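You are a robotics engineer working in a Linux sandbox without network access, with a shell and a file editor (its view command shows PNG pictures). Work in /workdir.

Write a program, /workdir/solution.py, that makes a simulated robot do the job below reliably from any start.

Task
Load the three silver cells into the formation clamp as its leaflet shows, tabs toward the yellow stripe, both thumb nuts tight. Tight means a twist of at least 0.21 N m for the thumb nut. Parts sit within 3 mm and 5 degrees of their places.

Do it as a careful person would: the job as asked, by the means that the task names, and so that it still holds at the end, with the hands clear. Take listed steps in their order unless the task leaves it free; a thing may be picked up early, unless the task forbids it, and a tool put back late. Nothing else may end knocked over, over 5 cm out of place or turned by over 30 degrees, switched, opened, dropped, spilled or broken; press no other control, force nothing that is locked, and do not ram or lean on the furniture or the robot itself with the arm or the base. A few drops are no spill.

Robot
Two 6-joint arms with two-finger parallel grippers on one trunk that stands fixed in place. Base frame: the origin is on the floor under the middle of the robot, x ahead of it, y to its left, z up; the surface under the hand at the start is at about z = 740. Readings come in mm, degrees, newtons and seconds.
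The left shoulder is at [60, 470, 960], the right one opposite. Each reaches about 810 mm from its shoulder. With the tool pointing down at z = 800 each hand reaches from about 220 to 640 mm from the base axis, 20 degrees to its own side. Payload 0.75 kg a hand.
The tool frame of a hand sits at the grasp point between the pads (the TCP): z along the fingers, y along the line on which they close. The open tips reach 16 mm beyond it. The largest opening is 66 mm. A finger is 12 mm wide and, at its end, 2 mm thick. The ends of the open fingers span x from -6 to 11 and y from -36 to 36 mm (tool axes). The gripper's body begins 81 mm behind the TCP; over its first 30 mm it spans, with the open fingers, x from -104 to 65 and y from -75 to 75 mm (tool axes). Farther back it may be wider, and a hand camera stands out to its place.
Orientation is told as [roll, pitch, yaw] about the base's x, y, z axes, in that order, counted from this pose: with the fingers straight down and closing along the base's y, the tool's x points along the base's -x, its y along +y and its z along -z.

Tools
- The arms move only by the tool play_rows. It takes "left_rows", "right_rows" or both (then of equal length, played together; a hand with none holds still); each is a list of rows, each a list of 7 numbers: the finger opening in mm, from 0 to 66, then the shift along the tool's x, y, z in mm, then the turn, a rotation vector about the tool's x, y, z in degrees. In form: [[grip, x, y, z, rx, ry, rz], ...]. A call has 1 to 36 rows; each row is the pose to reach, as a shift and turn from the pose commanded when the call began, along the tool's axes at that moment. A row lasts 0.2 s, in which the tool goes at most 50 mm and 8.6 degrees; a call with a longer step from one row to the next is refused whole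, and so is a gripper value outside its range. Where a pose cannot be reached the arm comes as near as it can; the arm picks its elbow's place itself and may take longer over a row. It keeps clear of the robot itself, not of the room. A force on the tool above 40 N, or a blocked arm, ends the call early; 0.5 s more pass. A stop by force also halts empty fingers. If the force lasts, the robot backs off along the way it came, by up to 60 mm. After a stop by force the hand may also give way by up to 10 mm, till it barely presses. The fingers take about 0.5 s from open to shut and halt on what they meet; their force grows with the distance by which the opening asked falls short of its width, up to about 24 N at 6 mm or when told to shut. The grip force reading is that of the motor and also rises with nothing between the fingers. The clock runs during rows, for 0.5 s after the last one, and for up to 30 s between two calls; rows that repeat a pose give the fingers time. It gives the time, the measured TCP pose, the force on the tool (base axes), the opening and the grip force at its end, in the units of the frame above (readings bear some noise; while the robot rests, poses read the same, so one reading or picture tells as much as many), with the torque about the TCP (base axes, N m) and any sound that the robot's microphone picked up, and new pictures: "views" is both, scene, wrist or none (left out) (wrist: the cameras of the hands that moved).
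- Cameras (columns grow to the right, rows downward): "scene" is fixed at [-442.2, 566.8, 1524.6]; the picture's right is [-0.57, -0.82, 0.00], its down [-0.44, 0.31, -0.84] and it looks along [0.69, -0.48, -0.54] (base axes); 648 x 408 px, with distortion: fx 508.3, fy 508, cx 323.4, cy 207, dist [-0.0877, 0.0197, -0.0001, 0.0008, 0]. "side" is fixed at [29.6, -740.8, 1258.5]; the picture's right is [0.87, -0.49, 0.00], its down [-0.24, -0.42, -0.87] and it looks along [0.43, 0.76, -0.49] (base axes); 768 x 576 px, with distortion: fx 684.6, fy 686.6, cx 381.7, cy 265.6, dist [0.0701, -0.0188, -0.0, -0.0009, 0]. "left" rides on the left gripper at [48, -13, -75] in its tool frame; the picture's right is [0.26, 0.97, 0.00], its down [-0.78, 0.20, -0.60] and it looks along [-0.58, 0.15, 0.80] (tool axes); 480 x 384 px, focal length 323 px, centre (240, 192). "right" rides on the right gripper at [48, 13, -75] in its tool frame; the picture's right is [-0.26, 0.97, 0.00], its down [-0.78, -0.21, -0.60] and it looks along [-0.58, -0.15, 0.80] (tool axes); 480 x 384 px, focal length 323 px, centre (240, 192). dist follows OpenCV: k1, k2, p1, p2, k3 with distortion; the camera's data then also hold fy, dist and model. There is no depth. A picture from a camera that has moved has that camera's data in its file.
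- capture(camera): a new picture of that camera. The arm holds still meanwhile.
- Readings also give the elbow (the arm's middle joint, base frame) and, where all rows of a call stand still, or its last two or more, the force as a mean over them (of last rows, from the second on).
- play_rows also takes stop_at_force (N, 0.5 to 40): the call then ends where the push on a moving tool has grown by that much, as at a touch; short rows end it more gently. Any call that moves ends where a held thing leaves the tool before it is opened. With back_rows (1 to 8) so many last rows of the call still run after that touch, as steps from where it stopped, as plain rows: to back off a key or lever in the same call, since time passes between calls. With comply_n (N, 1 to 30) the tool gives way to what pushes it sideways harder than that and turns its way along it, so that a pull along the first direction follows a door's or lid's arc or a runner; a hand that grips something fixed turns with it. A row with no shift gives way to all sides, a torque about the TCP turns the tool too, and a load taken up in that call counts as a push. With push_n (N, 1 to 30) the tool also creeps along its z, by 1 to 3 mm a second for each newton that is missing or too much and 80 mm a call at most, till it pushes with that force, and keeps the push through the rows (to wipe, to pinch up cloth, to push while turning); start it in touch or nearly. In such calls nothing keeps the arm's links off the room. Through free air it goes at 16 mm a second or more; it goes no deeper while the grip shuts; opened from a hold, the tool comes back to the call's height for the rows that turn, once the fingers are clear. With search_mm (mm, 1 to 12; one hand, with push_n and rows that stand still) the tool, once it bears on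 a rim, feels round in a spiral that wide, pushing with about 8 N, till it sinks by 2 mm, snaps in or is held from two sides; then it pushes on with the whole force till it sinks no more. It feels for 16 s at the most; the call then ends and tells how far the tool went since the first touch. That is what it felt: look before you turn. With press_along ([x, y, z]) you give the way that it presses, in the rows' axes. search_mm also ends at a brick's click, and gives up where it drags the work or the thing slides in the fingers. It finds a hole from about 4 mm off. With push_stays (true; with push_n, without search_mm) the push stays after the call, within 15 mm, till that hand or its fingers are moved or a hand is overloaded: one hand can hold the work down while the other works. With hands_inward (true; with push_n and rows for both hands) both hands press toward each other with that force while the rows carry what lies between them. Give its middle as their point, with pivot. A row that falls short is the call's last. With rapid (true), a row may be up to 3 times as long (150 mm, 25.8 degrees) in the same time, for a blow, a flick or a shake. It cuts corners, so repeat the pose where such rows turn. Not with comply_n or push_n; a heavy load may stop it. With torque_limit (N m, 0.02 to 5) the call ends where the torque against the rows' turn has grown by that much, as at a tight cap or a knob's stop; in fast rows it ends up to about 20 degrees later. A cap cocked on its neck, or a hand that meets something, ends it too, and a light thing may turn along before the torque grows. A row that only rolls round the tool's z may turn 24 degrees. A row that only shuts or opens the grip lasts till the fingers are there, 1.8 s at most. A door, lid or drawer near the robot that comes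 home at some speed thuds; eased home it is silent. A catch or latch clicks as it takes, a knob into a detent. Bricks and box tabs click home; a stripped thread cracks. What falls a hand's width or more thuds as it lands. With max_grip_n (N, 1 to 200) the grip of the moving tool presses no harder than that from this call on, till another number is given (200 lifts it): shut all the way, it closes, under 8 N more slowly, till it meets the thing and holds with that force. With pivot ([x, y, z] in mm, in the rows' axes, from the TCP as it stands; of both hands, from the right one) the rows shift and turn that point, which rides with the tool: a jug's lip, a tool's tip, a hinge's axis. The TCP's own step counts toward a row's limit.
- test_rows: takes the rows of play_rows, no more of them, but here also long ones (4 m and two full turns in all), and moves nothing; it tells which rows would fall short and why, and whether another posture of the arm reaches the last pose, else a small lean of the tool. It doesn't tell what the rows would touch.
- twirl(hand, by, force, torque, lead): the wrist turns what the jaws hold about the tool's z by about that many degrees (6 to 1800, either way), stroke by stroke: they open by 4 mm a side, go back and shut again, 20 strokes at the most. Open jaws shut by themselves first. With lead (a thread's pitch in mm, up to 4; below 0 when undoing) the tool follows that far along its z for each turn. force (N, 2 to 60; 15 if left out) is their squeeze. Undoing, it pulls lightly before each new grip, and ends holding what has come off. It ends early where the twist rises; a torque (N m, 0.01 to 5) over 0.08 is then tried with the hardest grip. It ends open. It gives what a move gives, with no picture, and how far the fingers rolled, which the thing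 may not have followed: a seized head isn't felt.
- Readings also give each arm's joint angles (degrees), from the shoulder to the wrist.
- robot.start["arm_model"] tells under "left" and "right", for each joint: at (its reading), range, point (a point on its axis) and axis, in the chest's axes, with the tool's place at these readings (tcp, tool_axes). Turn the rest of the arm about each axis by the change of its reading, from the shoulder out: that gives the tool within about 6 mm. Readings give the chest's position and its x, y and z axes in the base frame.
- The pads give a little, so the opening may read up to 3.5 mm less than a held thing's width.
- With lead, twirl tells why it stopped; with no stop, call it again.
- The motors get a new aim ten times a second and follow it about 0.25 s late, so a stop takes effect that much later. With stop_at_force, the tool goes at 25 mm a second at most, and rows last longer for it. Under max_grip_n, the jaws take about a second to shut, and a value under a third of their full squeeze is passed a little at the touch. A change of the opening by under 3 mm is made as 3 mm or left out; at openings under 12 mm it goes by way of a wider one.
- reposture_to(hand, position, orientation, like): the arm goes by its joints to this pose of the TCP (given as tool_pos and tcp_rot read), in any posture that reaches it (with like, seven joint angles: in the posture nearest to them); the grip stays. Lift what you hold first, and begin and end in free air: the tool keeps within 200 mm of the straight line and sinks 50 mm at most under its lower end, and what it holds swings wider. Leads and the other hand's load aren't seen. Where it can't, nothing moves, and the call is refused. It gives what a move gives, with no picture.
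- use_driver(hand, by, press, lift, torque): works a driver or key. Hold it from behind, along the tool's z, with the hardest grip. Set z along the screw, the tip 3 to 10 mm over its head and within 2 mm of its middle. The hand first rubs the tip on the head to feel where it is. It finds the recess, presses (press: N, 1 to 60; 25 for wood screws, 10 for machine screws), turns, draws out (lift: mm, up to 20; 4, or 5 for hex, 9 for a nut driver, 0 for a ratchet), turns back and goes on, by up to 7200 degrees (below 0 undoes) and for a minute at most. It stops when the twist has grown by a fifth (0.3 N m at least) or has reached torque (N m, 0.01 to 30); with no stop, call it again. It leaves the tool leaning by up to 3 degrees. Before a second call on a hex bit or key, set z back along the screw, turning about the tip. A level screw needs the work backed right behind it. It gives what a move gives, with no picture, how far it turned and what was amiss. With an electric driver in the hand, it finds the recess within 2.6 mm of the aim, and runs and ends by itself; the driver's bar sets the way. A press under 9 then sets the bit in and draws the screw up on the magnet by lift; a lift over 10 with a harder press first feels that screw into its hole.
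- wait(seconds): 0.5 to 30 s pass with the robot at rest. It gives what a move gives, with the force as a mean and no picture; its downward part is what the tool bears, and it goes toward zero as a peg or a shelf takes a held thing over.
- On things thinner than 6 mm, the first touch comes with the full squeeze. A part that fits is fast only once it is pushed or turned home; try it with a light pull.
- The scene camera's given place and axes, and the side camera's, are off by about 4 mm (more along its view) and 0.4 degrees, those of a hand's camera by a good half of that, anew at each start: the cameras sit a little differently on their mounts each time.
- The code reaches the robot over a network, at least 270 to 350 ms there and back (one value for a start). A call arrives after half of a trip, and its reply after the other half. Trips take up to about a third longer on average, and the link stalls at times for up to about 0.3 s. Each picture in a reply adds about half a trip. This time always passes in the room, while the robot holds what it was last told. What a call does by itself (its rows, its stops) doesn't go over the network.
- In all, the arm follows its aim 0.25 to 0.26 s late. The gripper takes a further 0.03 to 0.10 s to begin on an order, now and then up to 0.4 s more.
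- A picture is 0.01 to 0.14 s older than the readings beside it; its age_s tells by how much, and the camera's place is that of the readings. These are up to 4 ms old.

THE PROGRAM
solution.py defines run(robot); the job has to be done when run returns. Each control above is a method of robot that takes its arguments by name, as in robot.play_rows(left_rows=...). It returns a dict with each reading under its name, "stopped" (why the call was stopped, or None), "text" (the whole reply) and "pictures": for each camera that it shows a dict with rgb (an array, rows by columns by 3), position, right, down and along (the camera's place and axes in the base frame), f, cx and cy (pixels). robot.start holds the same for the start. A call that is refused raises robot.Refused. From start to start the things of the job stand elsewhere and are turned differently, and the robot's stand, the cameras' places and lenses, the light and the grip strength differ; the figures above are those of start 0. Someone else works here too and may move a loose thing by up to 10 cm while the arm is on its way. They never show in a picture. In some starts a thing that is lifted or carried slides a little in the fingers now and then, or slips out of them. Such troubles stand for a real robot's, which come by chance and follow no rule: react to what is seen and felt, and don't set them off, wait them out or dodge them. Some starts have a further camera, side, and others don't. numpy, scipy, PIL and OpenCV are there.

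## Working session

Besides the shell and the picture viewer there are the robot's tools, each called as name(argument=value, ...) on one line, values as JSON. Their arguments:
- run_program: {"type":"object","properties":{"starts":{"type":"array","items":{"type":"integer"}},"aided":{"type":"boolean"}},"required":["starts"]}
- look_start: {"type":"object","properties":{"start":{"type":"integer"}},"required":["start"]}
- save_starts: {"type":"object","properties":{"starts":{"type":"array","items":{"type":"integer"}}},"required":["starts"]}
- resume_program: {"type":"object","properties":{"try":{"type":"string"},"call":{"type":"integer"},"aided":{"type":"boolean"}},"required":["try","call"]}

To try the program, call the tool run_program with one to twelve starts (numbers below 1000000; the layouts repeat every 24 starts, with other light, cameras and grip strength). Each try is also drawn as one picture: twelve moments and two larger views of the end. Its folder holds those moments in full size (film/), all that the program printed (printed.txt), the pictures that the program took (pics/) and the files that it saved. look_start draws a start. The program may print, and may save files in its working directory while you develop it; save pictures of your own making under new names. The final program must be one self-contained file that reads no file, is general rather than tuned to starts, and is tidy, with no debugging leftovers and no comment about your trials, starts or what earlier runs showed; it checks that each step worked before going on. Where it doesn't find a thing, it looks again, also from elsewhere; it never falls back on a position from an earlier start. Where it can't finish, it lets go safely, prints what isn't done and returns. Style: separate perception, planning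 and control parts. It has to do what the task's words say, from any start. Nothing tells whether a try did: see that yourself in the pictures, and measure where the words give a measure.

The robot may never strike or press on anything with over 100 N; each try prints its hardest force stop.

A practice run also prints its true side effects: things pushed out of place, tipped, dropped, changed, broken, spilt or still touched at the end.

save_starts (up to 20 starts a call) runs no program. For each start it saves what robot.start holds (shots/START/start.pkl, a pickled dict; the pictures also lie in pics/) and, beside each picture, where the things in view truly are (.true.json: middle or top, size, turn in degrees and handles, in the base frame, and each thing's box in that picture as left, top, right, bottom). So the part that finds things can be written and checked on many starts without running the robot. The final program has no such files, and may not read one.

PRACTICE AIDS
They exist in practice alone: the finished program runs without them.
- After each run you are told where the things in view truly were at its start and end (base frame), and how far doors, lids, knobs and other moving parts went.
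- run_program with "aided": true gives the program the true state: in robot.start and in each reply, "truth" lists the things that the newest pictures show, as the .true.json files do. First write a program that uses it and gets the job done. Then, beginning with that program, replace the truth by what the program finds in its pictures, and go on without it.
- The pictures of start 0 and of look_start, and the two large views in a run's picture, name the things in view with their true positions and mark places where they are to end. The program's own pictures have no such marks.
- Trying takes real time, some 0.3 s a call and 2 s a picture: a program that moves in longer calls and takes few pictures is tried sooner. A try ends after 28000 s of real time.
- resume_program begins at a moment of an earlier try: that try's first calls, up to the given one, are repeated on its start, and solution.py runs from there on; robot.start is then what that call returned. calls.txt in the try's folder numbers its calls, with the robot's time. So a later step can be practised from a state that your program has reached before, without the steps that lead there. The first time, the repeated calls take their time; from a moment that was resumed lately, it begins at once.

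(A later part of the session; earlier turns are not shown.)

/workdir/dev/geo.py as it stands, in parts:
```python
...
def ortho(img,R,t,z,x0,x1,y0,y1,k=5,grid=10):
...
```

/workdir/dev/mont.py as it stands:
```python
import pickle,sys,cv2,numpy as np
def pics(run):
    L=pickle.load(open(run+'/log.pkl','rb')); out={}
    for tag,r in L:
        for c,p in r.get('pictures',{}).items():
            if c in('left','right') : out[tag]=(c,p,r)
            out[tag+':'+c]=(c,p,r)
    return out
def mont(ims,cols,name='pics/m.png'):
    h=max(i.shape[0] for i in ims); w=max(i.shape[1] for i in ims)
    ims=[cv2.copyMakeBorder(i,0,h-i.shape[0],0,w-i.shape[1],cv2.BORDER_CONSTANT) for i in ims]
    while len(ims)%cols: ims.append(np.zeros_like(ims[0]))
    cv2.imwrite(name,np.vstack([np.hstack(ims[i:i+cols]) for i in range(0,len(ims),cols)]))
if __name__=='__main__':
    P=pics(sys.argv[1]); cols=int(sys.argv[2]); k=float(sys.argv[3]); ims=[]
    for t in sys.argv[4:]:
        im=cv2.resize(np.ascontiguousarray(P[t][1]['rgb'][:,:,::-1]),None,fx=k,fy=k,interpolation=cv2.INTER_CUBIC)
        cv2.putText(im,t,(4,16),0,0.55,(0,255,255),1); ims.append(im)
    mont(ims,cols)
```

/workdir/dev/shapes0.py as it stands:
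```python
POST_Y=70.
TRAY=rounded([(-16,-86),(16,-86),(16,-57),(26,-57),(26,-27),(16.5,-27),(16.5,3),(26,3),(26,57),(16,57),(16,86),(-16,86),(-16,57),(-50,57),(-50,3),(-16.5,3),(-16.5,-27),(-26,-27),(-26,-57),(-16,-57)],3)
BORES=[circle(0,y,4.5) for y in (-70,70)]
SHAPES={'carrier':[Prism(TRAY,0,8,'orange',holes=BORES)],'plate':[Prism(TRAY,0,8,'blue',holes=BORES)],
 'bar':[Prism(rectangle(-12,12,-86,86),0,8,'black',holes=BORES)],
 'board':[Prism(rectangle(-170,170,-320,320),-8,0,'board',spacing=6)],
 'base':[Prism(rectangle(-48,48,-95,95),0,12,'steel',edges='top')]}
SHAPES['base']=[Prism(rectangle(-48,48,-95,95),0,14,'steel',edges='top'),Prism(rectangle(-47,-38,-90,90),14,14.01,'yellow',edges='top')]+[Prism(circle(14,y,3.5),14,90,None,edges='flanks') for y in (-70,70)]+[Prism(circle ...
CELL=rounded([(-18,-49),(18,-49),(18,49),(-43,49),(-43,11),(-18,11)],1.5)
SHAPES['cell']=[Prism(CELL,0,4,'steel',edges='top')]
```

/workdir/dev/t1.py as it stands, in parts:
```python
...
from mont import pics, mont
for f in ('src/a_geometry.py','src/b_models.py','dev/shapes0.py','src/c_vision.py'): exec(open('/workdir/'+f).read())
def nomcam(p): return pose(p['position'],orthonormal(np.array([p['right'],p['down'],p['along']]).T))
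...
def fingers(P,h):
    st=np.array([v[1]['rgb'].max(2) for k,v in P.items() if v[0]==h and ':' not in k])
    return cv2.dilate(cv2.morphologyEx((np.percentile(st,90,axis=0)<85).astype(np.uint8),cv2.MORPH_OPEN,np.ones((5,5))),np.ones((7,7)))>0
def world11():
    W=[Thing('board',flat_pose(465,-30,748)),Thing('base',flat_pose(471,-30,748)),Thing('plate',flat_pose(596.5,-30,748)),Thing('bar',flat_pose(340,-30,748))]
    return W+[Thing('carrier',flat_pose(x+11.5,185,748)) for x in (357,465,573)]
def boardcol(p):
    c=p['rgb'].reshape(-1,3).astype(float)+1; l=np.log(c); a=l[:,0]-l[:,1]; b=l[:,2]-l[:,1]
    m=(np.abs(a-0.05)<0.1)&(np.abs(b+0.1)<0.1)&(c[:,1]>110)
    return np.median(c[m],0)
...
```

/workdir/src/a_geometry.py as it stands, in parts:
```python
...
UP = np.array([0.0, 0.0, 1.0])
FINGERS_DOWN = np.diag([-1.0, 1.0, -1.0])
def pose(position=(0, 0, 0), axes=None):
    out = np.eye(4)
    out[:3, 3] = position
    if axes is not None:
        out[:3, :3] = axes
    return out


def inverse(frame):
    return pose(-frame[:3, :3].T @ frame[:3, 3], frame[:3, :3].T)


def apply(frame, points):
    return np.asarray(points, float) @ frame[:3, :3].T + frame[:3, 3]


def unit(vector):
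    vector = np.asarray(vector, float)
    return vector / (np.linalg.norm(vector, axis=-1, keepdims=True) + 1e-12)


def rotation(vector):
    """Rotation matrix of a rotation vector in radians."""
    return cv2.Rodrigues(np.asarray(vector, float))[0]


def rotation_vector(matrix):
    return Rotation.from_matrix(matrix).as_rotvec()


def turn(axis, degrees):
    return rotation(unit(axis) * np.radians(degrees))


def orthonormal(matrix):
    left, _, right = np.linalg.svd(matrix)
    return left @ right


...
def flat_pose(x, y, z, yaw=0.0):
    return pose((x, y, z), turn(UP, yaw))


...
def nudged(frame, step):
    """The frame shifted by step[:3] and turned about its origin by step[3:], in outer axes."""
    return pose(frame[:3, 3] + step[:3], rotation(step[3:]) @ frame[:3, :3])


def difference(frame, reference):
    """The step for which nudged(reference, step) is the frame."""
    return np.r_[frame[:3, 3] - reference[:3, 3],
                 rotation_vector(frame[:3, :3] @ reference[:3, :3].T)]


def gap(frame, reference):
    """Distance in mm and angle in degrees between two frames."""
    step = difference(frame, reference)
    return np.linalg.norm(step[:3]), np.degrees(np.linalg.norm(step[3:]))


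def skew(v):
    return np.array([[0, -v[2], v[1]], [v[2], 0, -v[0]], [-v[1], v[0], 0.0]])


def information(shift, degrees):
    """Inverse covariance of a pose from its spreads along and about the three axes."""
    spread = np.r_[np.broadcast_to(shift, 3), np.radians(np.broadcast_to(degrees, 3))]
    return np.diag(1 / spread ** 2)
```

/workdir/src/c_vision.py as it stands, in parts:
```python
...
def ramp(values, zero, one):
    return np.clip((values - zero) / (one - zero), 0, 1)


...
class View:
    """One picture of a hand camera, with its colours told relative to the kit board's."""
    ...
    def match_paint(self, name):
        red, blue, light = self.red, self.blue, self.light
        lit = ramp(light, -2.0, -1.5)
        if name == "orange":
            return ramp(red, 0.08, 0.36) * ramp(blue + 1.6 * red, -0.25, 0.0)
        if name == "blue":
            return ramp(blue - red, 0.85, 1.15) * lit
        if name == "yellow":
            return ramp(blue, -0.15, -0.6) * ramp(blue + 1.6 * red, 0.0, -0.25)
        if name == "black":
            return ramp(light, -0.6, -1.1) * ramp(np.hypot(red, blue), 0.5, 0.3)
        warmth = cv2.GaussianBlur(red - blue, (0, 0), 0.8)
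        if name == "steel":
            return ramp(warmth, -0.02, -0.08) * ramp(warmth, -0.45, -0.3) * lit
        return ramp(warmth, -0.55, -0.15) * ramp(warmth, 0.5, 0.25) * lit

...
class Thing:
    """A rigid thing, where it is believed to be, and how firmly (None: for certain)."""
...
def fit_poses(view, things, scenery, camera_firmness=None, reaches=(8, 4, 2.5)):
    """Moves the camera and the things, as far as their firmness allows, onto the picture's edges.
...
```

View /workdir/pics/m.png

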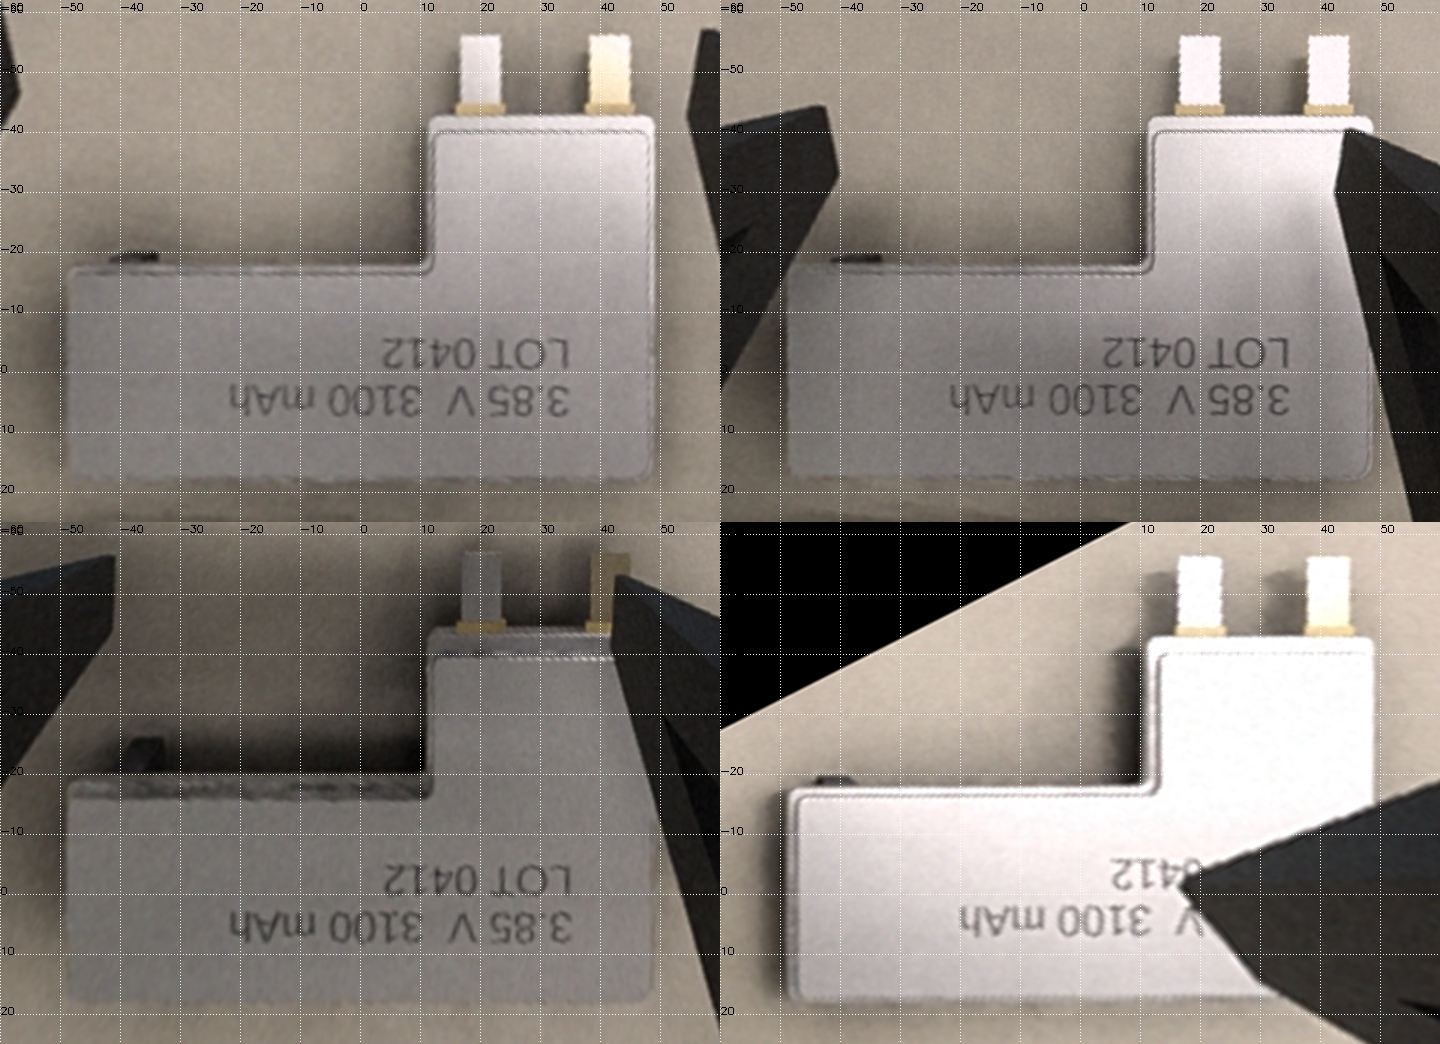

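```bash
cd /workdir; cat > src/e_kinematics.py <<'E'
# ======================================================================
# Planning: the arms' kinematics
# ======================================================================

MOVING_JOINTS = [0, 1, 3, 4, 5, 6]


class Kinematics:
    """Forward and inverse kinematics of one arm with a spherical wrist (angles in degrees)."""

    def __init__(self, start, side):
        model = start["arm_model"][side]
        chest = pose(start["chest position"], orthonormal(np.array(start["chest axes"]).T))
        self.limits = np.array(model["range"])[MOVING_JOINTS]
        self.points = apply(chest, np.array(model["point"])[MOVING_JOINTS])
        self.axes = unit(np.array(model["axis"])[MOVING_JOINTS]) @ chest[:3, :3].T
        self.home = chest @ pose(model["tcp"], orthonormal(np.array(model["tool_axes"]).T))
        self.home, self.axes, self.points = self.chain(-np.array(model["at"])[MOVING_JOINTS])
        self.shoulder, elbow, wrist = self.points[[1, 2, 4]]
        self.hand_length = np.linalg.norm(self.home[:3, 3] - wrist)
        self.links = np.linalg.norm([elbow - self.shoulder, wrist - elbow], axis=1)
        self.outward = unit(np.cross(self.axes[1], UP))
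        self.slopes = [np.arctan2(link @ UP, link @ self.outward)
                       for link in (elbow - self.shoulder, wrist - elbow)]
        roll, bend = self.axes[3], self.axes[4]
        self.wrist_axes = orthonormal(np.array([roll, bend, np.cross(roll, bend)]).T)

    def chain(self, joints):
        """The tool's pose, and each joint's axis and a point on it."""
        moved, axes, points = np.eye(4), [], []
        for axis, point, angle in zip(self.axes, self.points, joints):
            axes.append(moved[:3, :3] @ axis)
            points.append(apply(moved, point))
            spin = turn(axis, angle)
            moved = moved @ pose(point - spin @ point, spin)
        return moved @ self.home, np.array(axes), np.array(points)

    def tool(self, joints):
        return self.chain(joints)[0]

    def jacobian(self, joints, point):
        """Nudge of a frame at that point for each radian of each joint."""
        _, axes, points = self.chain(joints)
        return np.vstack([np.cross(axes, point - points).T, axes.T])

    def wrist(self, tool):
        return tool[:3, 3] - self.hand_length * tool[:3, 2] - self.shoulder

    def slack(self, tool):
        """How much farther the arm could stretch at this pose."""
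        return self.links.sum() - np.linalg.norm(self.wrist(tool))

    def joints(self, tool):
        """Joint angles for a pose, elbow up; as stretched as can be where it is too far."""
        wrist = self.wrist(tool)
        upper, fore = self.links
        span = np.clip(np.linalg.norm(wrist), 1.0, upper + fore - 1e-3)
        heading = np.arctan2(np.cross(self.outward, wrist) @ self.axes[0], self.outward @ wrist)
        rise = np.arctan2(wrist[2], np.hypot(wrist[0], wrist[1]))
        lift = np.arccos(np.clip((upper ** 2 + span ** 2 - fore ** 2) / (2 * upper * span), -1, 1))
        dip = np.arccos(np.clip((fore ** 2 + span ** 2 - upper ** 2) / (2 * fore * span), -1, 1))
        shoulder = self.slopes[0] - rise - lift
        arm = np.array([heading, shoulder, self.slopes[1] - rise + dip - shoulder])
        carried = rotation(self.axes[0] * arm[0]) @ rotation(self.axes[1] * (arm[1] + arm[2]))
        rest = self.wrist_axes.T @ carried.T @ tool[:3, :3] @ self.home[:3, :3].T @ self.wrist_axes
        sense = np.sign(self.axes[5] @ self.axes[3])
        hand = [np.arctan2(rest[1, 0], -rest[2, 0]), np.arccos(np.clip(rest[0, 0], -1, 1)),
                sense * np.arctan2(rest[0, 1], rest[0, 2])]
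        return np.degrees(np.r_[arm, hand])


E
cat > dev/t3.py <<'E'
from t1 import *
exec(open('src/e_kinematics.py').read())
st=pickle.load(open('shots/11/start.pkl','rb'))
def tp(r,h): return pose(r[h+'_tool_pos'],Rotation.from_euler('xyz',r[h+'_tcp_rot'],degrees=True).as_matrix()@FINGERS_DOWN)
if __name__=='__main__':
  P={**pics('runs/004_start11'),**pics('runs/005_start11')}
  K={h:Kinematics(st,h) for h in('left','right')}
  for h in K: print(K[h].axes.round(3).tolist(),K[h].points.round(1).tolist(),K[h].home.round(3).tolist(),K[h].links,K[h].hand_length)
  for tag in ('car0','car6','car8','cell4','base3','bar0'):
    h,p,r=P[tag]; q=np.array(r[h+'_joint angles'])[MOVING_JOINTS]; T=tp(r,h)
    print(tag,(K[h].joints(T)-q).round(2),difference(K[h].tool(q),T)[:3].round(1),np.round(gap(K[h].tool(K[h].joints(T)),T),2),(inverse(T)@nomcam(p))[:3].round(3).tolist() if tag in('car0','bar0') else '')
E
python3 dev/t3.py
cat > dev/exp1.py <<'E'
import pickle
def tp(r,h): return pose(r[h+'_tool_pos'],Rotation.from_euler('xyz',r[h+'_tcp_rot'],degrees=True).as_matrix()@FINGERS_DOWN)
def tool_axes(yaw,lean_dir=0,lean=0):
    return turn([np.sin(np.radians(lean_dir)),-np.cos(np.radians(lean_dir)),0],lean)@turn(UP,yaw)@FINGERS_DOWN
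LOG=[]
class A:
    def __init__(s,robot):
        s.r=robot; s.cmd={h:tp(robot.start,h) for h in('left','right')}; s.grip={'left':66,'right':66}; s.K={h:Kinematics(robot.start,h) for h in s.cmd}
        LOG.append(('start',dict(robot.start)))
    def go(s,h,T,tag='',hold=1,grip=None,step=40,**kw):
        if grip is not None: s.grip[h]=grip
        rel=inverse(s.cmd[h])@T; d=rel[:3,3]; w=np.degrees(rotation_vector(rel[:3,:3]))
        n=int(max(1,np.ceil(np.linalg.norm(d)/step),np.ceil(np.linalg.norm(w)/7)))
        rows=[[float(s.grip[h]),*(d*i/n).tolist(),*(w*i/n).tolist()] for i in range(1,n+1)]
        res=dict(s.r.play_rows(**{h+'_rows':rows+[rows[-1]]*hold},**kw)); s.cmd[h]=T; res['cmd']=T; res['hand']=h
        if res['stopped'] or 'out of reach' in res['text']: print(tag,res['stopped'],[l for l in res['text'].split('\n') if 'reach' in l])
        LOG.append((tag,res)); return res
    def cap(s,c,tag):
        res={**LOG[-1][1],**s.r.capture(camera=c)}; res.pop('cmd',None); LOG.append((tag,res))
    def save(s): pickle.dump(LOG,open('log.pkl','wb'))
E
cat src/a_geometry.py src/e_kinematics.py dev/exp1.py > solution.py; cat >> solution.py <<'E'
def run(robot):
    a=A(robot); rng=np.random.default_rng(1)
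    try:
        for h,s in(('left',1),('right',-1)):
            T=pose([450,s*330,1050],tool_axes(0,0,55)); a.go(h,T,'up')
            for g in (66,50,36,24,12,0): a.go(h,T,f'{h}_g{g}',grip=g,hold=3,views='wrist')
            a.go(h,pose([330,s*300,1000],tool_axes(0)),'park',grip=66)
        a.go('left',pose([330,200,930],tool_axes(-90,-90,45)),'obs',grip=66)
        for yaw in (0,90,-90):
            a.go('right',pose([350,-60,900],tool_axes(yaw)),'show',grip=33); a.cap('left',f'show{yaw}')
        a.go('right',pose([330,-330,1000],tool_axes(0)),'park',grip=66)
        for h,s in(('left',1),('right',-1)):
            K=a.K[h]; n=0
            while n<22:
                yaw=rng.uniform(-110,110); R=tool_axes(yaw,rng.uniform(0,360),rng.uniform(0,28)); p=np.array([rng.uniform(300,560),s*rng.uniform(-60,300)-30,rng.uniform(890,980)])
                T=pose(p,R); c=p+R@[48,0,-75]; d=R@[-.58,0,.8]; hit=c+d*(750-c[2])/d[2]
                if not(360<hit[0]<590 and -230<hit[1]<220): continue
                rel=inverse(a.cmd[h])@T; w=rotation_vector(rel[:3,:3]); path=[a.cmd[h]@pose(rel[:3,3]*u,rotation(w*u)) for u in np.linspace(0,1,10)]
                if np.degrees(np.linalg.norm(w))>170 or any(K.slack(x)<10 or not 25<K.joints(x)[4]<115 or abs(K.joints(x)[5])>165 for x in path): continue
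                a.go(h,T,f'{h}{n}',views='wrist'); n+=1
                if n%3==0:
                    for k in range(5): a.go(h,nudged(T,np.r_[rng.normal(0,3,3),np.radians(rng.normal(0,.7,3))]),'small')
            a.go(h,pose([330,s*330,1000],tool_axes(0)),'park')
    finally: a.save()
E
```

```text
[[0.0, 0.0, -1.0], [-0.0, 1.0, 0.0], [-0.0, 1.0, -0.0], [-0.0, 0.0, -1.0], [-0.0, 1.0, -0.0], [-0.0, -0.0, -1.0]] [[60.1, 469.9, 912.0], [60.1, 469.9, 960.1], [119.6, 469.9, 1260.1], [119.7, 469.9, 1460.2], [119.8, 470.0, 1560.2], [119.8, 469.9, 1664.9]] [[1.0, 0.001, -0.001, 119.731], [-0.001, 1.0, 0.0, 469.922], [0.001, -0.0, 1.0, 1759.926], [0.0, 0.0, 0.0, 1.0]] [305.88895044 300.04289693] 199.74686747280745
[[0.0, 0.0, 1.0], [-0.0, 1.0, 0.0], [-0.0, 1.0, -0.0], [0.0, -0.0, 1.0], [-0.0, 1.0, 0.0], [0.0, -0.0, 1.0]] [[60.1, -470.1, 912.1], [60.1, -470.1, 960.1], [119.6, -470.1, 1260.1], [119.7, -470.1, 1460.2], [119.6, -470.1, 1560.2], [119.7, -470.1, 1664.9]] [[1.0, -0.001, -0.001, 119.53], [0.001, 1.0, -0.0, -470.12], [0.001, 0.0, 1.0, 1759.892], [0.0, 0.0, 0.0, 1.0]] [305.87961684 300.02459899] 199.73130720327975
car0 [ 0.01 -0.01 -0.01 -0.03  0.06 -0.01] [-0.  -0.1 -0.1] [0.12 0.  ] [[0.256, -0.776, -0.577, 48.114], [0.967, 0.205, 0.153, -12.654], [-0.001, -0.597, 0.802, -74.283]]
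car6 [-0.01  0.03  0.02 -0.17 -0.03  0.22] [-0.3 -0.1  0.1] [0.07 0.  ] 
car8 [ 0.02 -0.03  0.06  0.01 -0.03 -0.01] [0.2 0.  0. ] [0.14 0.  ] 
cell4 [ 0.05  0.05  0.04 -0.17 -0.01  0.19] [0.2 0.1 0.3] [0.05 0.  ] 
base3 [ 0.03  0.03  0.09 -0.04 -0.03 -0.06] [0.3 0.1 0.8] [0.03 0.  ] 
bar0 [ 0.07  0.03 -0.    0.06 -0.08  0.07] [ 0.6 -0.6  0.2] [0.04 0.  ] [[-0.256, -0.776, -0.576, 48.027], [0.967, -0.206, -0.152, 12.723], [-0.001, -0.596, 0.803, -76.278]]
```

run_program(starts=[11])

```text
start 11: the program ran to its end; ended at 289 s after 140 calls; force stops 0; side effects: none; picture: runs/006_start11/film.png
truly, at the start (base frame, mm): cell carrier middle [357.0, 185.0, 754.0], turned -90.0 degrees; bare pouch cell middle [346.0, -205.0, 758.0], turned -90.0 degrees; cell carrier middle [465.0, 185.0, 754.0], turned -90.0 degrees; bare pouch cell middle [454.0, -205.0, 758.0], turned -90.0 degrees; cell carrier middle [573.0, 185.0, 754.0], turned -90.0 degrees; bare pouch cell middle [562.0, -205.0, 758.0], turned -90.0 degrees; pressure plate middle [585.0, -30.0, 752.0], turned -90.0 degrees; die spring middle [335.0, -339.0, 760.0], turned -123.0 degrees; die spring middle [398.0, -117.0, 760.0], turned 74.0 degrees; bridge bar middle [340.0, -30.0, 752.0], turned -90.0 degrees; thumb nut middle [469.0, -335.0, 755.0], turned 178.0 degrees; thumb nut middle [594.0, -342.0, 755.0], turned -25.0 degrees; clamp base middle [471.0, -30.0, 800.0], turned -90.0 degrees; clamp kit board middle [465.0, -30.0, 748.0], turned -90.0 degrees; work t-shirt middle [484.0, -494.0, 786.0], its own corners (two of the hem, then the upper outer ends) [[442.0, -591.0, 742.0], [460.0, -560.0, 741.0], [523.0, -591.0, 770.0], [510.0, -589.0, 744.0]], the middle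 of its top edge [506.0, -435.0, 819.0], 12% lying open
truly, at the end (base frame, mm): cell carrier middle [357.0, 185.0, 754.0], turned -90.0 degrees; bare pouch cell middle [346.0, -205.0, 758.0], turned -90.0 degrees; cell carrier middle [465.0, 185.0, 754.0], turned -90.0 degrees; bare pouch cell middle [454.0, -205.0, 758.0], turned -90.0 degrees; cell carrier middle [573.0, 185.0, 754.0], turned -90.0 degrees; bare pouch cell middle [562.0, -205.0, 758.0], turned -90.0 degrees; pressure plate middle [585.0, -30.0, 752.0], turned -90.0 degrees; die spring middle [335.0, -339.0, 760.0], turned -123.0 degrees; die spring middle [398.0, -117.0, 760.0], turned 74.0 degrees; bridge bar middle [340.0, -30.0, 752.0], turned -90.0 degrees; thumb nut middle [469.0, -335.0, 755.0], turned 178.0 degrees; thumb nut middle [594.0, -342.0, 755.0], turned -25.0 degrees; work t-shirt middle [484.0, -494.0, 786.0], its own corners (two of the hem, then the upper outer ends) [[442.0, -591.0, 742.0], [460.0, -560.0, 741.0], [523.0, -591.0, 770.0], [510.0, -589.0, 744.0]], the middle of its top edge [506.0, -435.0, 819.0], 12% lying open; keeper plate middle [610.0, 450.0, 784.0], turned -90.0 degrees; upper die shoe middle [637.0, 450.0, 813.0], turned -90.0 degrees; clamp base middle [471.0, -30.0, 800.0], turned -90.0 degrees
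```

```bash
cd /workdir; cat runs/006_start11/printed.txt | head; python3 dev/mont.py runs/006_start11 3 1 left_g66 left_g36 left_g0 right_g66 right_g36 right_g18 2>/dev/null || python3 dev/mont.py runs/006_start11 3 1 left_g66 left_g36 left_g0 right_g66 right_g36 right_g24 show0 show90 show-90
cat > dev/t4.py <<'E'
from t3 import *
L=pickle.load(open('runs/006_start11/log.pkl','rb')); K={h:Kinematics(L[0][1],h) for h in('left','right')}
rel={'left':[],'right':[]}
for tag,r in L:
    for h,p in r.get('pictures',{}).items():
        if h in rel and not tag.startswith('show'): rel[h].append(difference(inverse(tp(r,h))@nomcam(p),np.eye(4)))
for h in rel: print(h,np.mean(rel[h],0).round(3),np.std(rel[h],0).round(3))
prev={}
for tag,r in L:
    if 'cmd' not in r: continue
    h=r['hand']; qc=K[h].joints(r['cmd']); qm=K[h].joints(tp(r,h))
    if h=='right' and h in prev and (tag=='small' or tag[5:].isdigit()): print('%-7s'%tag,' '.join('%6.2f'%x for x in qc-prev[h][0]),'| mv',' '.join('%6.2f'%x for x in qm-prev[h][1]),'| e',' '.join('%5.2f'%x for x in qm-qc))
    prev[h]=(qc,qm)
E
python3 dev/t4.py | head -36
```

```text
left [ 48.039 -12.959 -74.617  -0.544  -0.418   1.265] [0.426 0.435 0.364 0.001 0.001 0.001]
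right [ 47.603  12.911 -76.102  -0.448  -0.582   1.76 ] [0.412 0.315 0.193 0.001 0.001 0.001]
right0   -4.76  -2.39  12.62  19.05 -32.64 -106.63 | mv  -4.36  -2.63  11.46  19.14 -31.51 -106.51 | e  0.32 -0.53 -0.32  0.60  0.43  0.14
right1   -0.46   8.51 -11.26  -8.74  25.19  19.09 | mv  -0.86   8.89 -10.69  -8.75  24.76  18.41 | e -0.07 -0.15  0.25  0.59  0.00 -0.55
right2   21.32  31.96 -35.21  14.56 -11.84 101.38 | mv  21.09  32.29 -35.81  13.95 -11.09 101.61 | e -0.31  0.18 -0.36 -0.01  0.76 -0.32
small     0.44  -1.09   0.90  -0.18   0.30   1.22 | mv   0.34  -0.02   0.55  -0.07  -0.21   0.81 | e -0.42  1.25 -0.71  0.11  0.24 -0.73
small    -0.78   0.22  -0.01   0.64   0.33  -0.50 | mv  -0.02  -0.04   0.08   0.18   0.53   0.44 | e  0.33  0.99 -0.62 -0.35  0.44  0.21
small     0.30  -0.27   0.61   0.41  -2.30  -0.89 | mv   0.01  -0.13   0.83   0.55  -2.78  -0.67 | e  0.04  1.14 -0.40 -0.21 -0.04  0.43
small     1.17   0.65  -0.73  -2.10   0.47   3.36 | mv   0.80  -0.05  -0.32  -1.86   0.68   2.67 | e -0.33  0.44  0.01  0.03  0.17 -0.27
small    -0.35  -0.21   0.22   0.83   0.19  -3.05 | mv   0.07   0.09  -0.20   0.78   0.29  -2.56 | e  0.09  0.74 -0.41 -0.03  0.27  0.23
right3    8.84  12.87 -27.11 -20.95  24.94 111.01 | mv   8.40  12.07 -26.78 -20.92  24.64 110.40 | e -0.35 -0.07 -0.08  0.01 -0.03 -0.39
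right4  -37.60 -27.31  48.51   6.29 -18.88 -200.11 | mv -36.84 -26.23  48.13   6.70 -18.74 -199.39 | e  0.40  1.01 -0.46  0.42  0.11  0.33
right5   19.34  13.99 -26.44 -18.64   8.12 -10.58 | mv  18.51  12.62 -26.04 -18.45   8.42 -11.03 | e -0.43 -0.35 -0.06  0.61  0.41 -0.13
small     0.33   1.04  -0.95  -0.08   0.20   0.43 | mv   0.27   0.87  -0.64  -0.14  -0.03   0.11 | e -0.50 -0.52  0.25  0.54  0.19 -0.45
small     0.07  -1.38   0.83   0.39  -0.69  -1.60 | mv   0.06   0.00  -0.15   0.19  -0.26  -0.97 | e -0.50  0.86 -0.73  0.35  0.61  0.18
small    -0.87   1.31  -1.45   0.42   2.38   0.14 | mv  -0.31   0.20  -0.58   0.51   1.97  -0.18 | e  0.06 -0.26  0.14  0.43  0.20 -0.14
small     0.24  -1.98   2.94  -1.81  -2.54   0.71 | mv   0.04  -0.47   2.23  -1.84  -2.51   0.39 | e -0.14  1.25 -0.57  0.40  0.23 -0.46
small     1.14   1.32  -2.47  -0.22   2.42   2.36 | mv   1.02  -0.02  -1.75  -0.20   2.20   2.45 | e -0.25 -0.09  0.14  0.42  0.01 -0.36
right6   14.53   4.61  -4.97 -12.73  -9.33  29.20 | mv  14.74   4.44  -4.69 -12.90  -9.27  29.20 | e -0.05 -0.25  0.42  0.25  0.07 -0.36
right7   -1.87   4.04 -11.81  32.80  35.89  45.63 | mv  -1.40   5.91 -13.61  32.31  36.34  45.81 | e  0.42  1.61 -1.38 -0.24  0.52 -0.18
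right8  -31.43  -1.63   5.44  -3.81 -17.85 -94.94 | mv -31.97  -3.03   6.59  -2.99 -17.84 -94.76 | e -0.12  0.21 -0.22  0.58  0.53 -0.00
small    -0.23  -0.17   0.39   1.11  -1.14  -1.13 | mv   0.04   0.03  -0.03   1.07  -1.17  -0.91 | e  0.14  0.42 -0.65  0.54  0.50  0.22
small     0.12   0.12  -0.65  -1.40   2.07   2.00 | mv  -0.04  -0.04  -0.45  -1.09   2.03   1.37 | e -0.02  0.26 -0.44  0.85  0.46 -0.40
small     0.01  -0.63   1.58  -0.18  -2.19  -1.48 | mv   0.00  -0.02   0.89  -0.23  -1.83  -0.96 | e -0.02  0.87 -1.13  0.80  0.82  0.11
small    -0.40  -0.24  -0.16   1.26   1.37  -0.19 | mv  -0.07   0.12   0.23   0.85   0.58  -0.15 | e  0.30  1.23 -0.74  0.39  0.03  0.16
small     0.08   3.03  -4.45  -1.31   1.93   0.46 | mv  -0.07   2.12  -4.21  -0.98   2.45  -0.09 | e  0.15  0.32 -0.50  0.72  0.55 -0.39
right9   35.03   0.19   7.65 -12.09  -8.78  91.52 | mv  35.00  -0.02   7.67 -12.81  -8.91  91.57 | e  0.12  0.11 -0.47 -0.01  0.42 -0.33
right10 -37.25 -26.62  36.38  34.65  -0.66 -23.05 | mv -37.19 -25.55  36.18  35.16  -1.10 -22.73 | e  0.19  1.19 -0.67  0.50 -0.01 -0.02
right11  10.87  -1.33  -7.27 -16.59   4.08 -60.67 | mv  10.11  -1.72  -6.22 -16.63   4.21 -60.77 | e -0.57  0.80  0.37  0.46  0.13 -0.11
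small    -0.97   0.06   0.54   1.21  -0.98  -1.85 | mv  -0.35  -0.04   0.00   1.05  -0.94  -1.74 | e  0.04  0.70 -0.16  0.30  0.17 -0.00
small     1.60   0.70  -0.84  -1.60   0.22   2.66 | mv   1.01   0.06  -0.31  -1.59   0.13   1.98 | e -0.54  0.05  0.37  0.31  0.07 -0.68
small    -0.37  -1.32   2.86   0.80  -0.90  -1.42 | mv  -0.00  -0.72   2.25   0.72  -0.83  -0.82 | e -0.17  0.65 -0.23  0.23  0.14 -0.08
small     0.87   0.05  -1.48  -1.40   0.49   2.40 | mv   0.26  -0.08  -1.11  -0.95   0.65   1.79 | e -0.78  0.52  0.14  0.68  0.29 -0.69
small    -0.79   1.56  -1.26   0.92   0.99  -1.61 | mv   0.10   0.53  -0.81   0.52   0.52  -0.91 | e  0.11 -0.51  0.59  0.27 -0.18  0.02
right12  14.64  16.55 -16.80 -17.10  -6.81  56.41 | mv  14.22  16.60 -16.86 -16.71  -6.68  55.89 | e -0.31 -0.46  0.53  0.66 -0.05 -0.49
right13 -18.55 -24.51  30.78  10.77 -11.94 -23.32 | mv -18.33 -23.06  29.82  10.33 -11.70 -22.90 | e -0.08  0.99 -0.43  0.22  0.20 -0.08
```

View /workdir/pics/m.png

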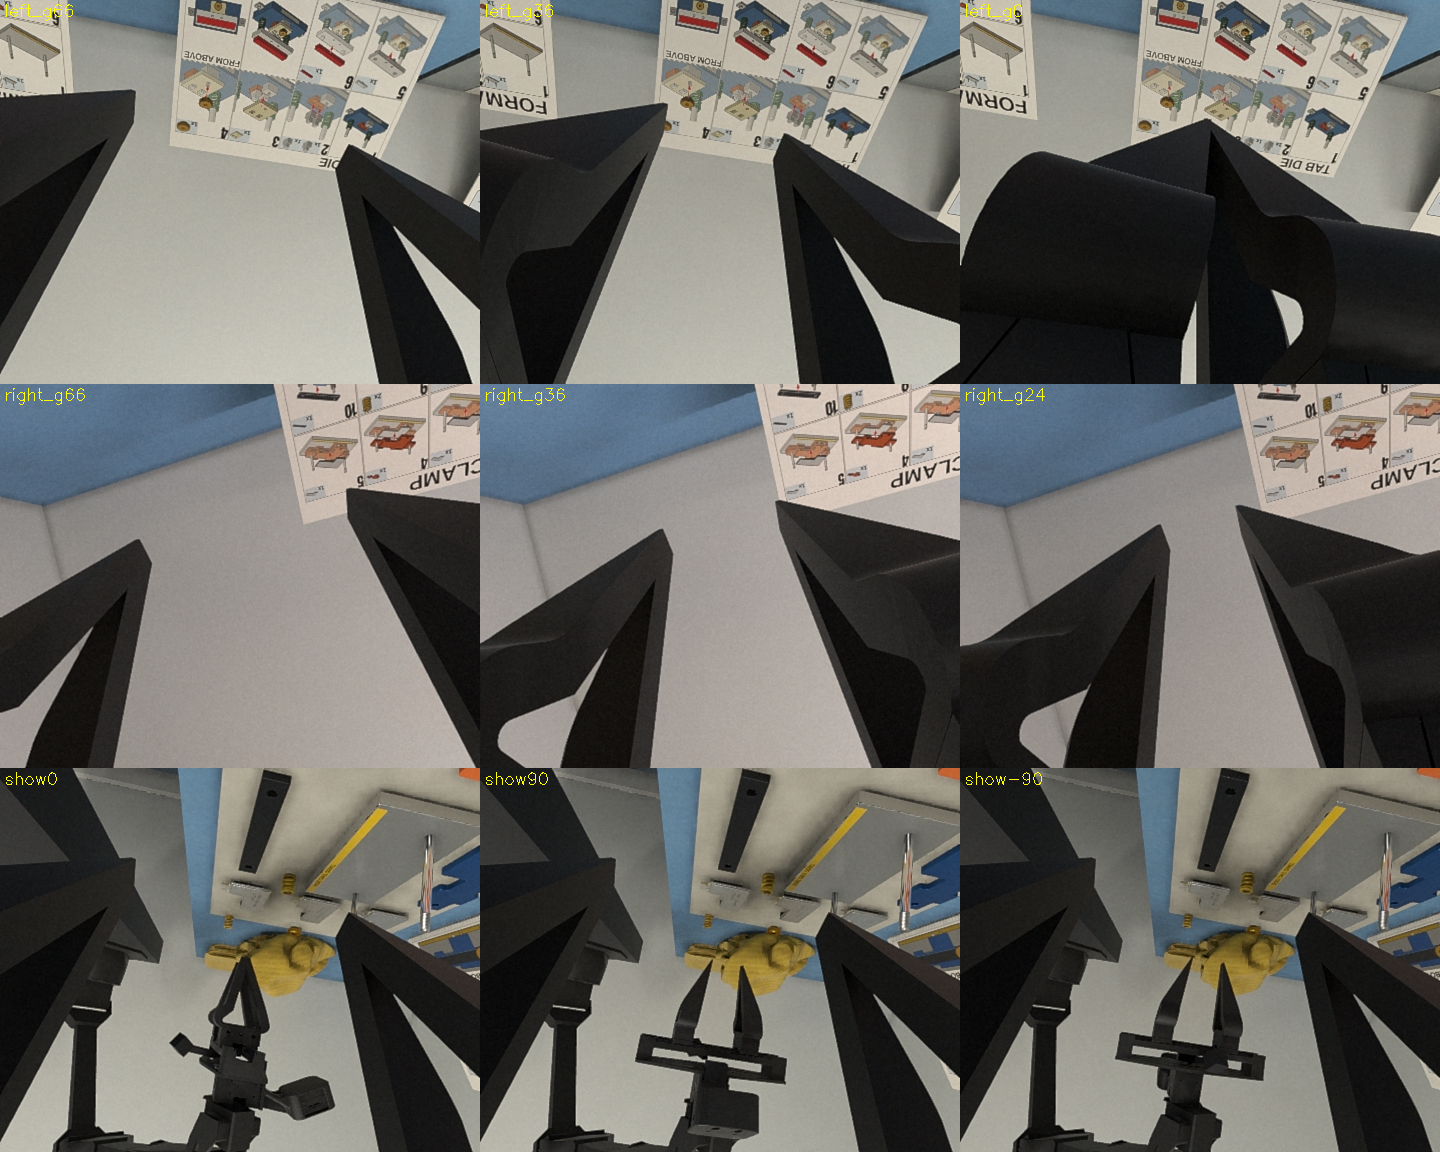

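```bash
cd /workdir; python3 - <<'E'
s=open('src/c_vision.py').read()
s=s.replace('''            return ramp(light, -0.6, -1.1) * ramp(np.hypot(red, blue), 0.5, 0.3)''','''            return np.clip(0.3 - light, 0, 2.5) / 0.9 * ramp(np.hypot(red, blue), 0.5, 0.3)''')
s=s.replace('''            return ramp(warmth, -0.02, -0.08) * ramp(warmth, -0.45, -0.3) * lit''','''            return np.clip(0.05 - warmth, 0, 0.2) / 0.09 * ramp(warmth, -0.45, -0.3) * lit''')
open('src/c_vision.py','w').write(s)
E
cat > dev/t5.py <<'E'
from t3 import *
from geo import ortho
L=pickle.load(open('runs/006_start11/log.pkl','rb')); K={h:Kinematics(L[0][1],h) for h in('left','right')}
P={**pics('runs/004_start11'),**pics('runs/005_start11')}
M={h:fingers(P,h) for h in ('left','right')}
col={'left':boardcol(P['car0'][1]),'right':boardcol(P['cell0'][1])}
def world(): return world11()+[Thing('cell',flat_pose(x+19,-205,756)) for x in (346,454,562)]
G={'left':[-1,1.5,1,-2,0,3.7],'right':[2,2,0,1.2,0,3.2]}
def loc(h,p,r):
    v=View(p,nomcam(p),col[h],M[h]); W=world(); Rt=tp(r,h)[:3,:3]
    v.camera=nudged(v.camera,np.r_[Rt@G[h][:3],np.radians(Rt@G[h][3:])])
    fit_poses(v,W,W,information(3,2),(20,12,8))
    cov=fit_poses(v,W,W,information(10,5),(4,2.5,2.5)); return v,W,cov[0]
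if __name__=='__main__':
  D=[]; prev={}
  for tag,r in L:
    h=r.get('hand')
    if 'cmd' in r and tag[len(h):].isdigit():
        p=r['pictures'][h]; v,W,cov=loc(h,p,r)
        D.append(dict(tag=tag,h=h,cam=v.camera,cov=cov,nom=nomcam(p),tool=tp(r,h),cmd=r['cmd'],prev=prev[h],F=r[h+'_wrist_force'],q=np.array(r[h+'_joint angles'])[MOVING_JOINTS],agree=sum(t.matched for t in W)/sum(t.expected for t in W)))
    if 'cmd' in r: prev[h]=tp(r,h)
  pickle.dump(D,open('dev/D.pkl','wb'))
  print([round(d['agree'],2) for d in D])
  ims=[]
  for tag,r in L:
    if tag.startswith('show') and 'left' in r.get('pictures',{}):
        p=r['pictures']['left']; v,W,cov=loc('left',p,r); T=tp(r,'right'); Rt=T[:3,:3]
        Tc=T@pose([48,13,-75]); Tc=nudged(Tc,np.r_[Rt@G['right'][:3],np.radians(Rt@G['right'][3:])]); T=Tc@pose([-48,-13,75])
        ax=np.array([[0,0,-1],[1,0,0],[0,-1,0]]).T if tag=='show0' else np.array([[0,0,-1],[0,1,0],[1,0,0]]).T
        C=inverse(T@pose([0,0,0],ax))@v.camera
        ims.append(ortho(p['rgb'].astype(np.float32).__pow__(.6).__mul__(10).clip(0,255).astype(np.uint8),C[:3,:3],C[:3,3],0,-25,165,-115,115,3,20))
  mont(ims[:2],2)
E
python3 dev/t5.py
cat > dev/t6.py <<'E'
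from t3 import *
L=pickle.load(open('runs/006_start11/log.pkl','rb')); K={h:Kinematics(L[0][1],h) for h in('left','right')}
D=pickle.load(open('dev/D.pkl','rb'))
def feats(d,mode):
    k=K[d['h']]; q=k.joints(d['tool']); J=k.jacobian(q,d['nom'][:3,3]); R=d['tool'][:3,:3]
    T,ax,pt=k.chain(q); Z=np.zeros((3,3))
    cols=[J*np.radians(1)]
    if 'm' in mode: cols+=[np.block([[R,Z],[Z,R*np.radians(1)]])]
    if 'b' in mode: c=d['nom'][:3,3]-k.shoulder; cols+=[np.block([[np.eye(3),-skew(c)*np.radians(1)],[Z,np.eye(3)*np.radians(1)]])]
    if 'g' in mode:
        ms=[(0.8,(pt[1]+pt[2])/2,1),(0.9,pt[3],2),(0.3,pt[4],3),(0.9,pt[5],5)]
        tq=np.array([sum(m*9.81*np.cross((c-pt[j])/1000,-UP)@ax[j] for m,c,l in ms if l>=j) for j in range(6)])
        cols+=[(J*tq*np.radians(1))[:,1:5]]
    if 'e' in mode: cols+=[J*np.sign(q-k.joints(d['prev']))*np.radians(1)]
    if 's' in mode: cols+=[J*np.radians(1)*(q-[40,25,90,0,60,0])/90]
    return np.hstack(cols)
for h in('left','right'):
  for mode in ('','m','mb','mg','mge','mgs','mgb','mgeb'):
    DD=[d for d in D if d['h']==h and d['agree']>.55]
    A=[];b=[]
    for d in DD:
        Wt=np.linalg.cholesky(np.linalg.inv(d['cov']+np.linalg.inv(information(.5,.1)))).T
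        A.append(Wt@feats(d,mode)); b.append(Wt@difference(d['cam'],d['nom']))
    n=A[0].shape[1]
    def sol(idx):
        AA=np.vstack([A[i] for i in idx]); return np.linalg.solve(AA.T@AA+np.eye(n)/9,AA.T@np.hstack([b[i] for i in idx]))
    res=np.array([difference(d['cam'],d['nom'])-feats(d,mode)@sol([j for j in range(len(DD)) if j!=i]) for i,d in enumerate(DD)])
    print(h,'%-5s'%mode,len(DD),'LOO',np.sqrt((res[:,:3]**2).mean(0)).round(2),np.degrees(np.sqrt((res[:,3:]**2).mean(0))).round(2),' '.join('%.2f'%x for x in sol(range(len(DD)))) if mode in('m','mge','mgb') else '')
E
python3 dev/t6.py
```

```text
[0.77, 0.79, 0.83, 0.74, 0.81, 0.88, 0.93, 0.87, 0.87, 0.88, 0.84, 0.83, 0.88, 0.89, 0.86, 0.86, 0.79, 0.85, 0.84, 0.93, 0.81, 0.79, 0.78, 0.83, 0.78, 0.8, 0.8, 0.85, 0.83, 0.81, 0.86, 0.75, 0.81, 0.83, 0.78, 0.84, 0.83, 0.79, 0.84, 0.81, 0.77, 0.82, 0.82, 0.79]
left       22 LOO [0.94 1.23 0.76] [0.29 0.19 0.1 ] 
left m     22 LOO [0.84 1.03 0.74] [0.14 0.12 0.06] 0.78 0.70 -0.89 -2.69 1.02 -0.37 -0.51 0.22 -0.11 -0.19 -0.25 1.09
left mb    22 LOO [0.46 0.59 0.5 ] [0.12 0.1  0.06] 
left mg    22 LOO [0.85 1.   0.64] [0.13 0.14 0.05] 
left mge   22 LOO [0.79 0.98 0.57] [0.13 0.16 0.07] 0.79 1.08 -1.33 -2.71 0.95 -0.49 -0.34 0.14 -0.75 -0.19 -0.27 0.96 -0.03 0.09 -0.33 -0.17 -0.03 0.02 0.05 -0.01 0.02 -0.03
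left mgs   22 LOO [0.57 0.64 0.58] [0.13 0.14 0.09] 
left mgb   22 LOO [0.46 0.56 0.5 ] [0.1  0.09 0.06] 0.36 -0.47 -0.08 -2.58 0.98 -1.02 -0.10 0.09 -0.85 -0.13 -0.33 0.53 1.90 -2.38 -1.86 0.58 0.32 -0.36 0.00 -0.03 -0.41 -0.25
left mgeb  22 LOO [0.47 0.58 0.47] [0.09 0.1  0.06] 
right       22 LOO [1.84 2.45 1.76] [0.31 0.26 0.13] 
right m     22 LOO [0.97 1.51 1.41] [0.28 0.19 0.13] 0.34 0.44 -0.50 -1.39 0.48 2.76 2.90 0.91 -0.94 0.26 -0.05 1.08
right mb    22 LOO [0.82 0.99 1.24] [0.19 0.24 0.09] 
right mg    22 LOO [0.97 1.55 1.45] [0.26 0.18 0.14] 
right mge   22 LOO [0.96 1.47 1.43] [0.25 0.19 0.15] 0.36 0.75 -1.18 -1.38 0.49 2.57 3.03 1.09 -1.13 0.26 -0.08 1.28 -0.03 0.12 0.29 -0.25 -0.05 0.01 -0.02 -0.01 -0.06 -0.10
right mgs   22 LOO [0.89 1.37 1.35] [0.25 0.18 0.19] 
right mgb   22 LOO [0.8  0.99 1.26] [0.19 0.23 0.1 ] 0.24 -0.12 -0.49 -1.21 0.12 2.28 3.54 2.01 0.98 0.28 -0.21 1.64 3.00 -0.33 4.21 -0.60 0.45 0.24 -0.03 0.12 0.08 0.07
right mgeb  22 LOO [0.75 0.98 1.2 ] [0.17 0.24 0.09] 
```

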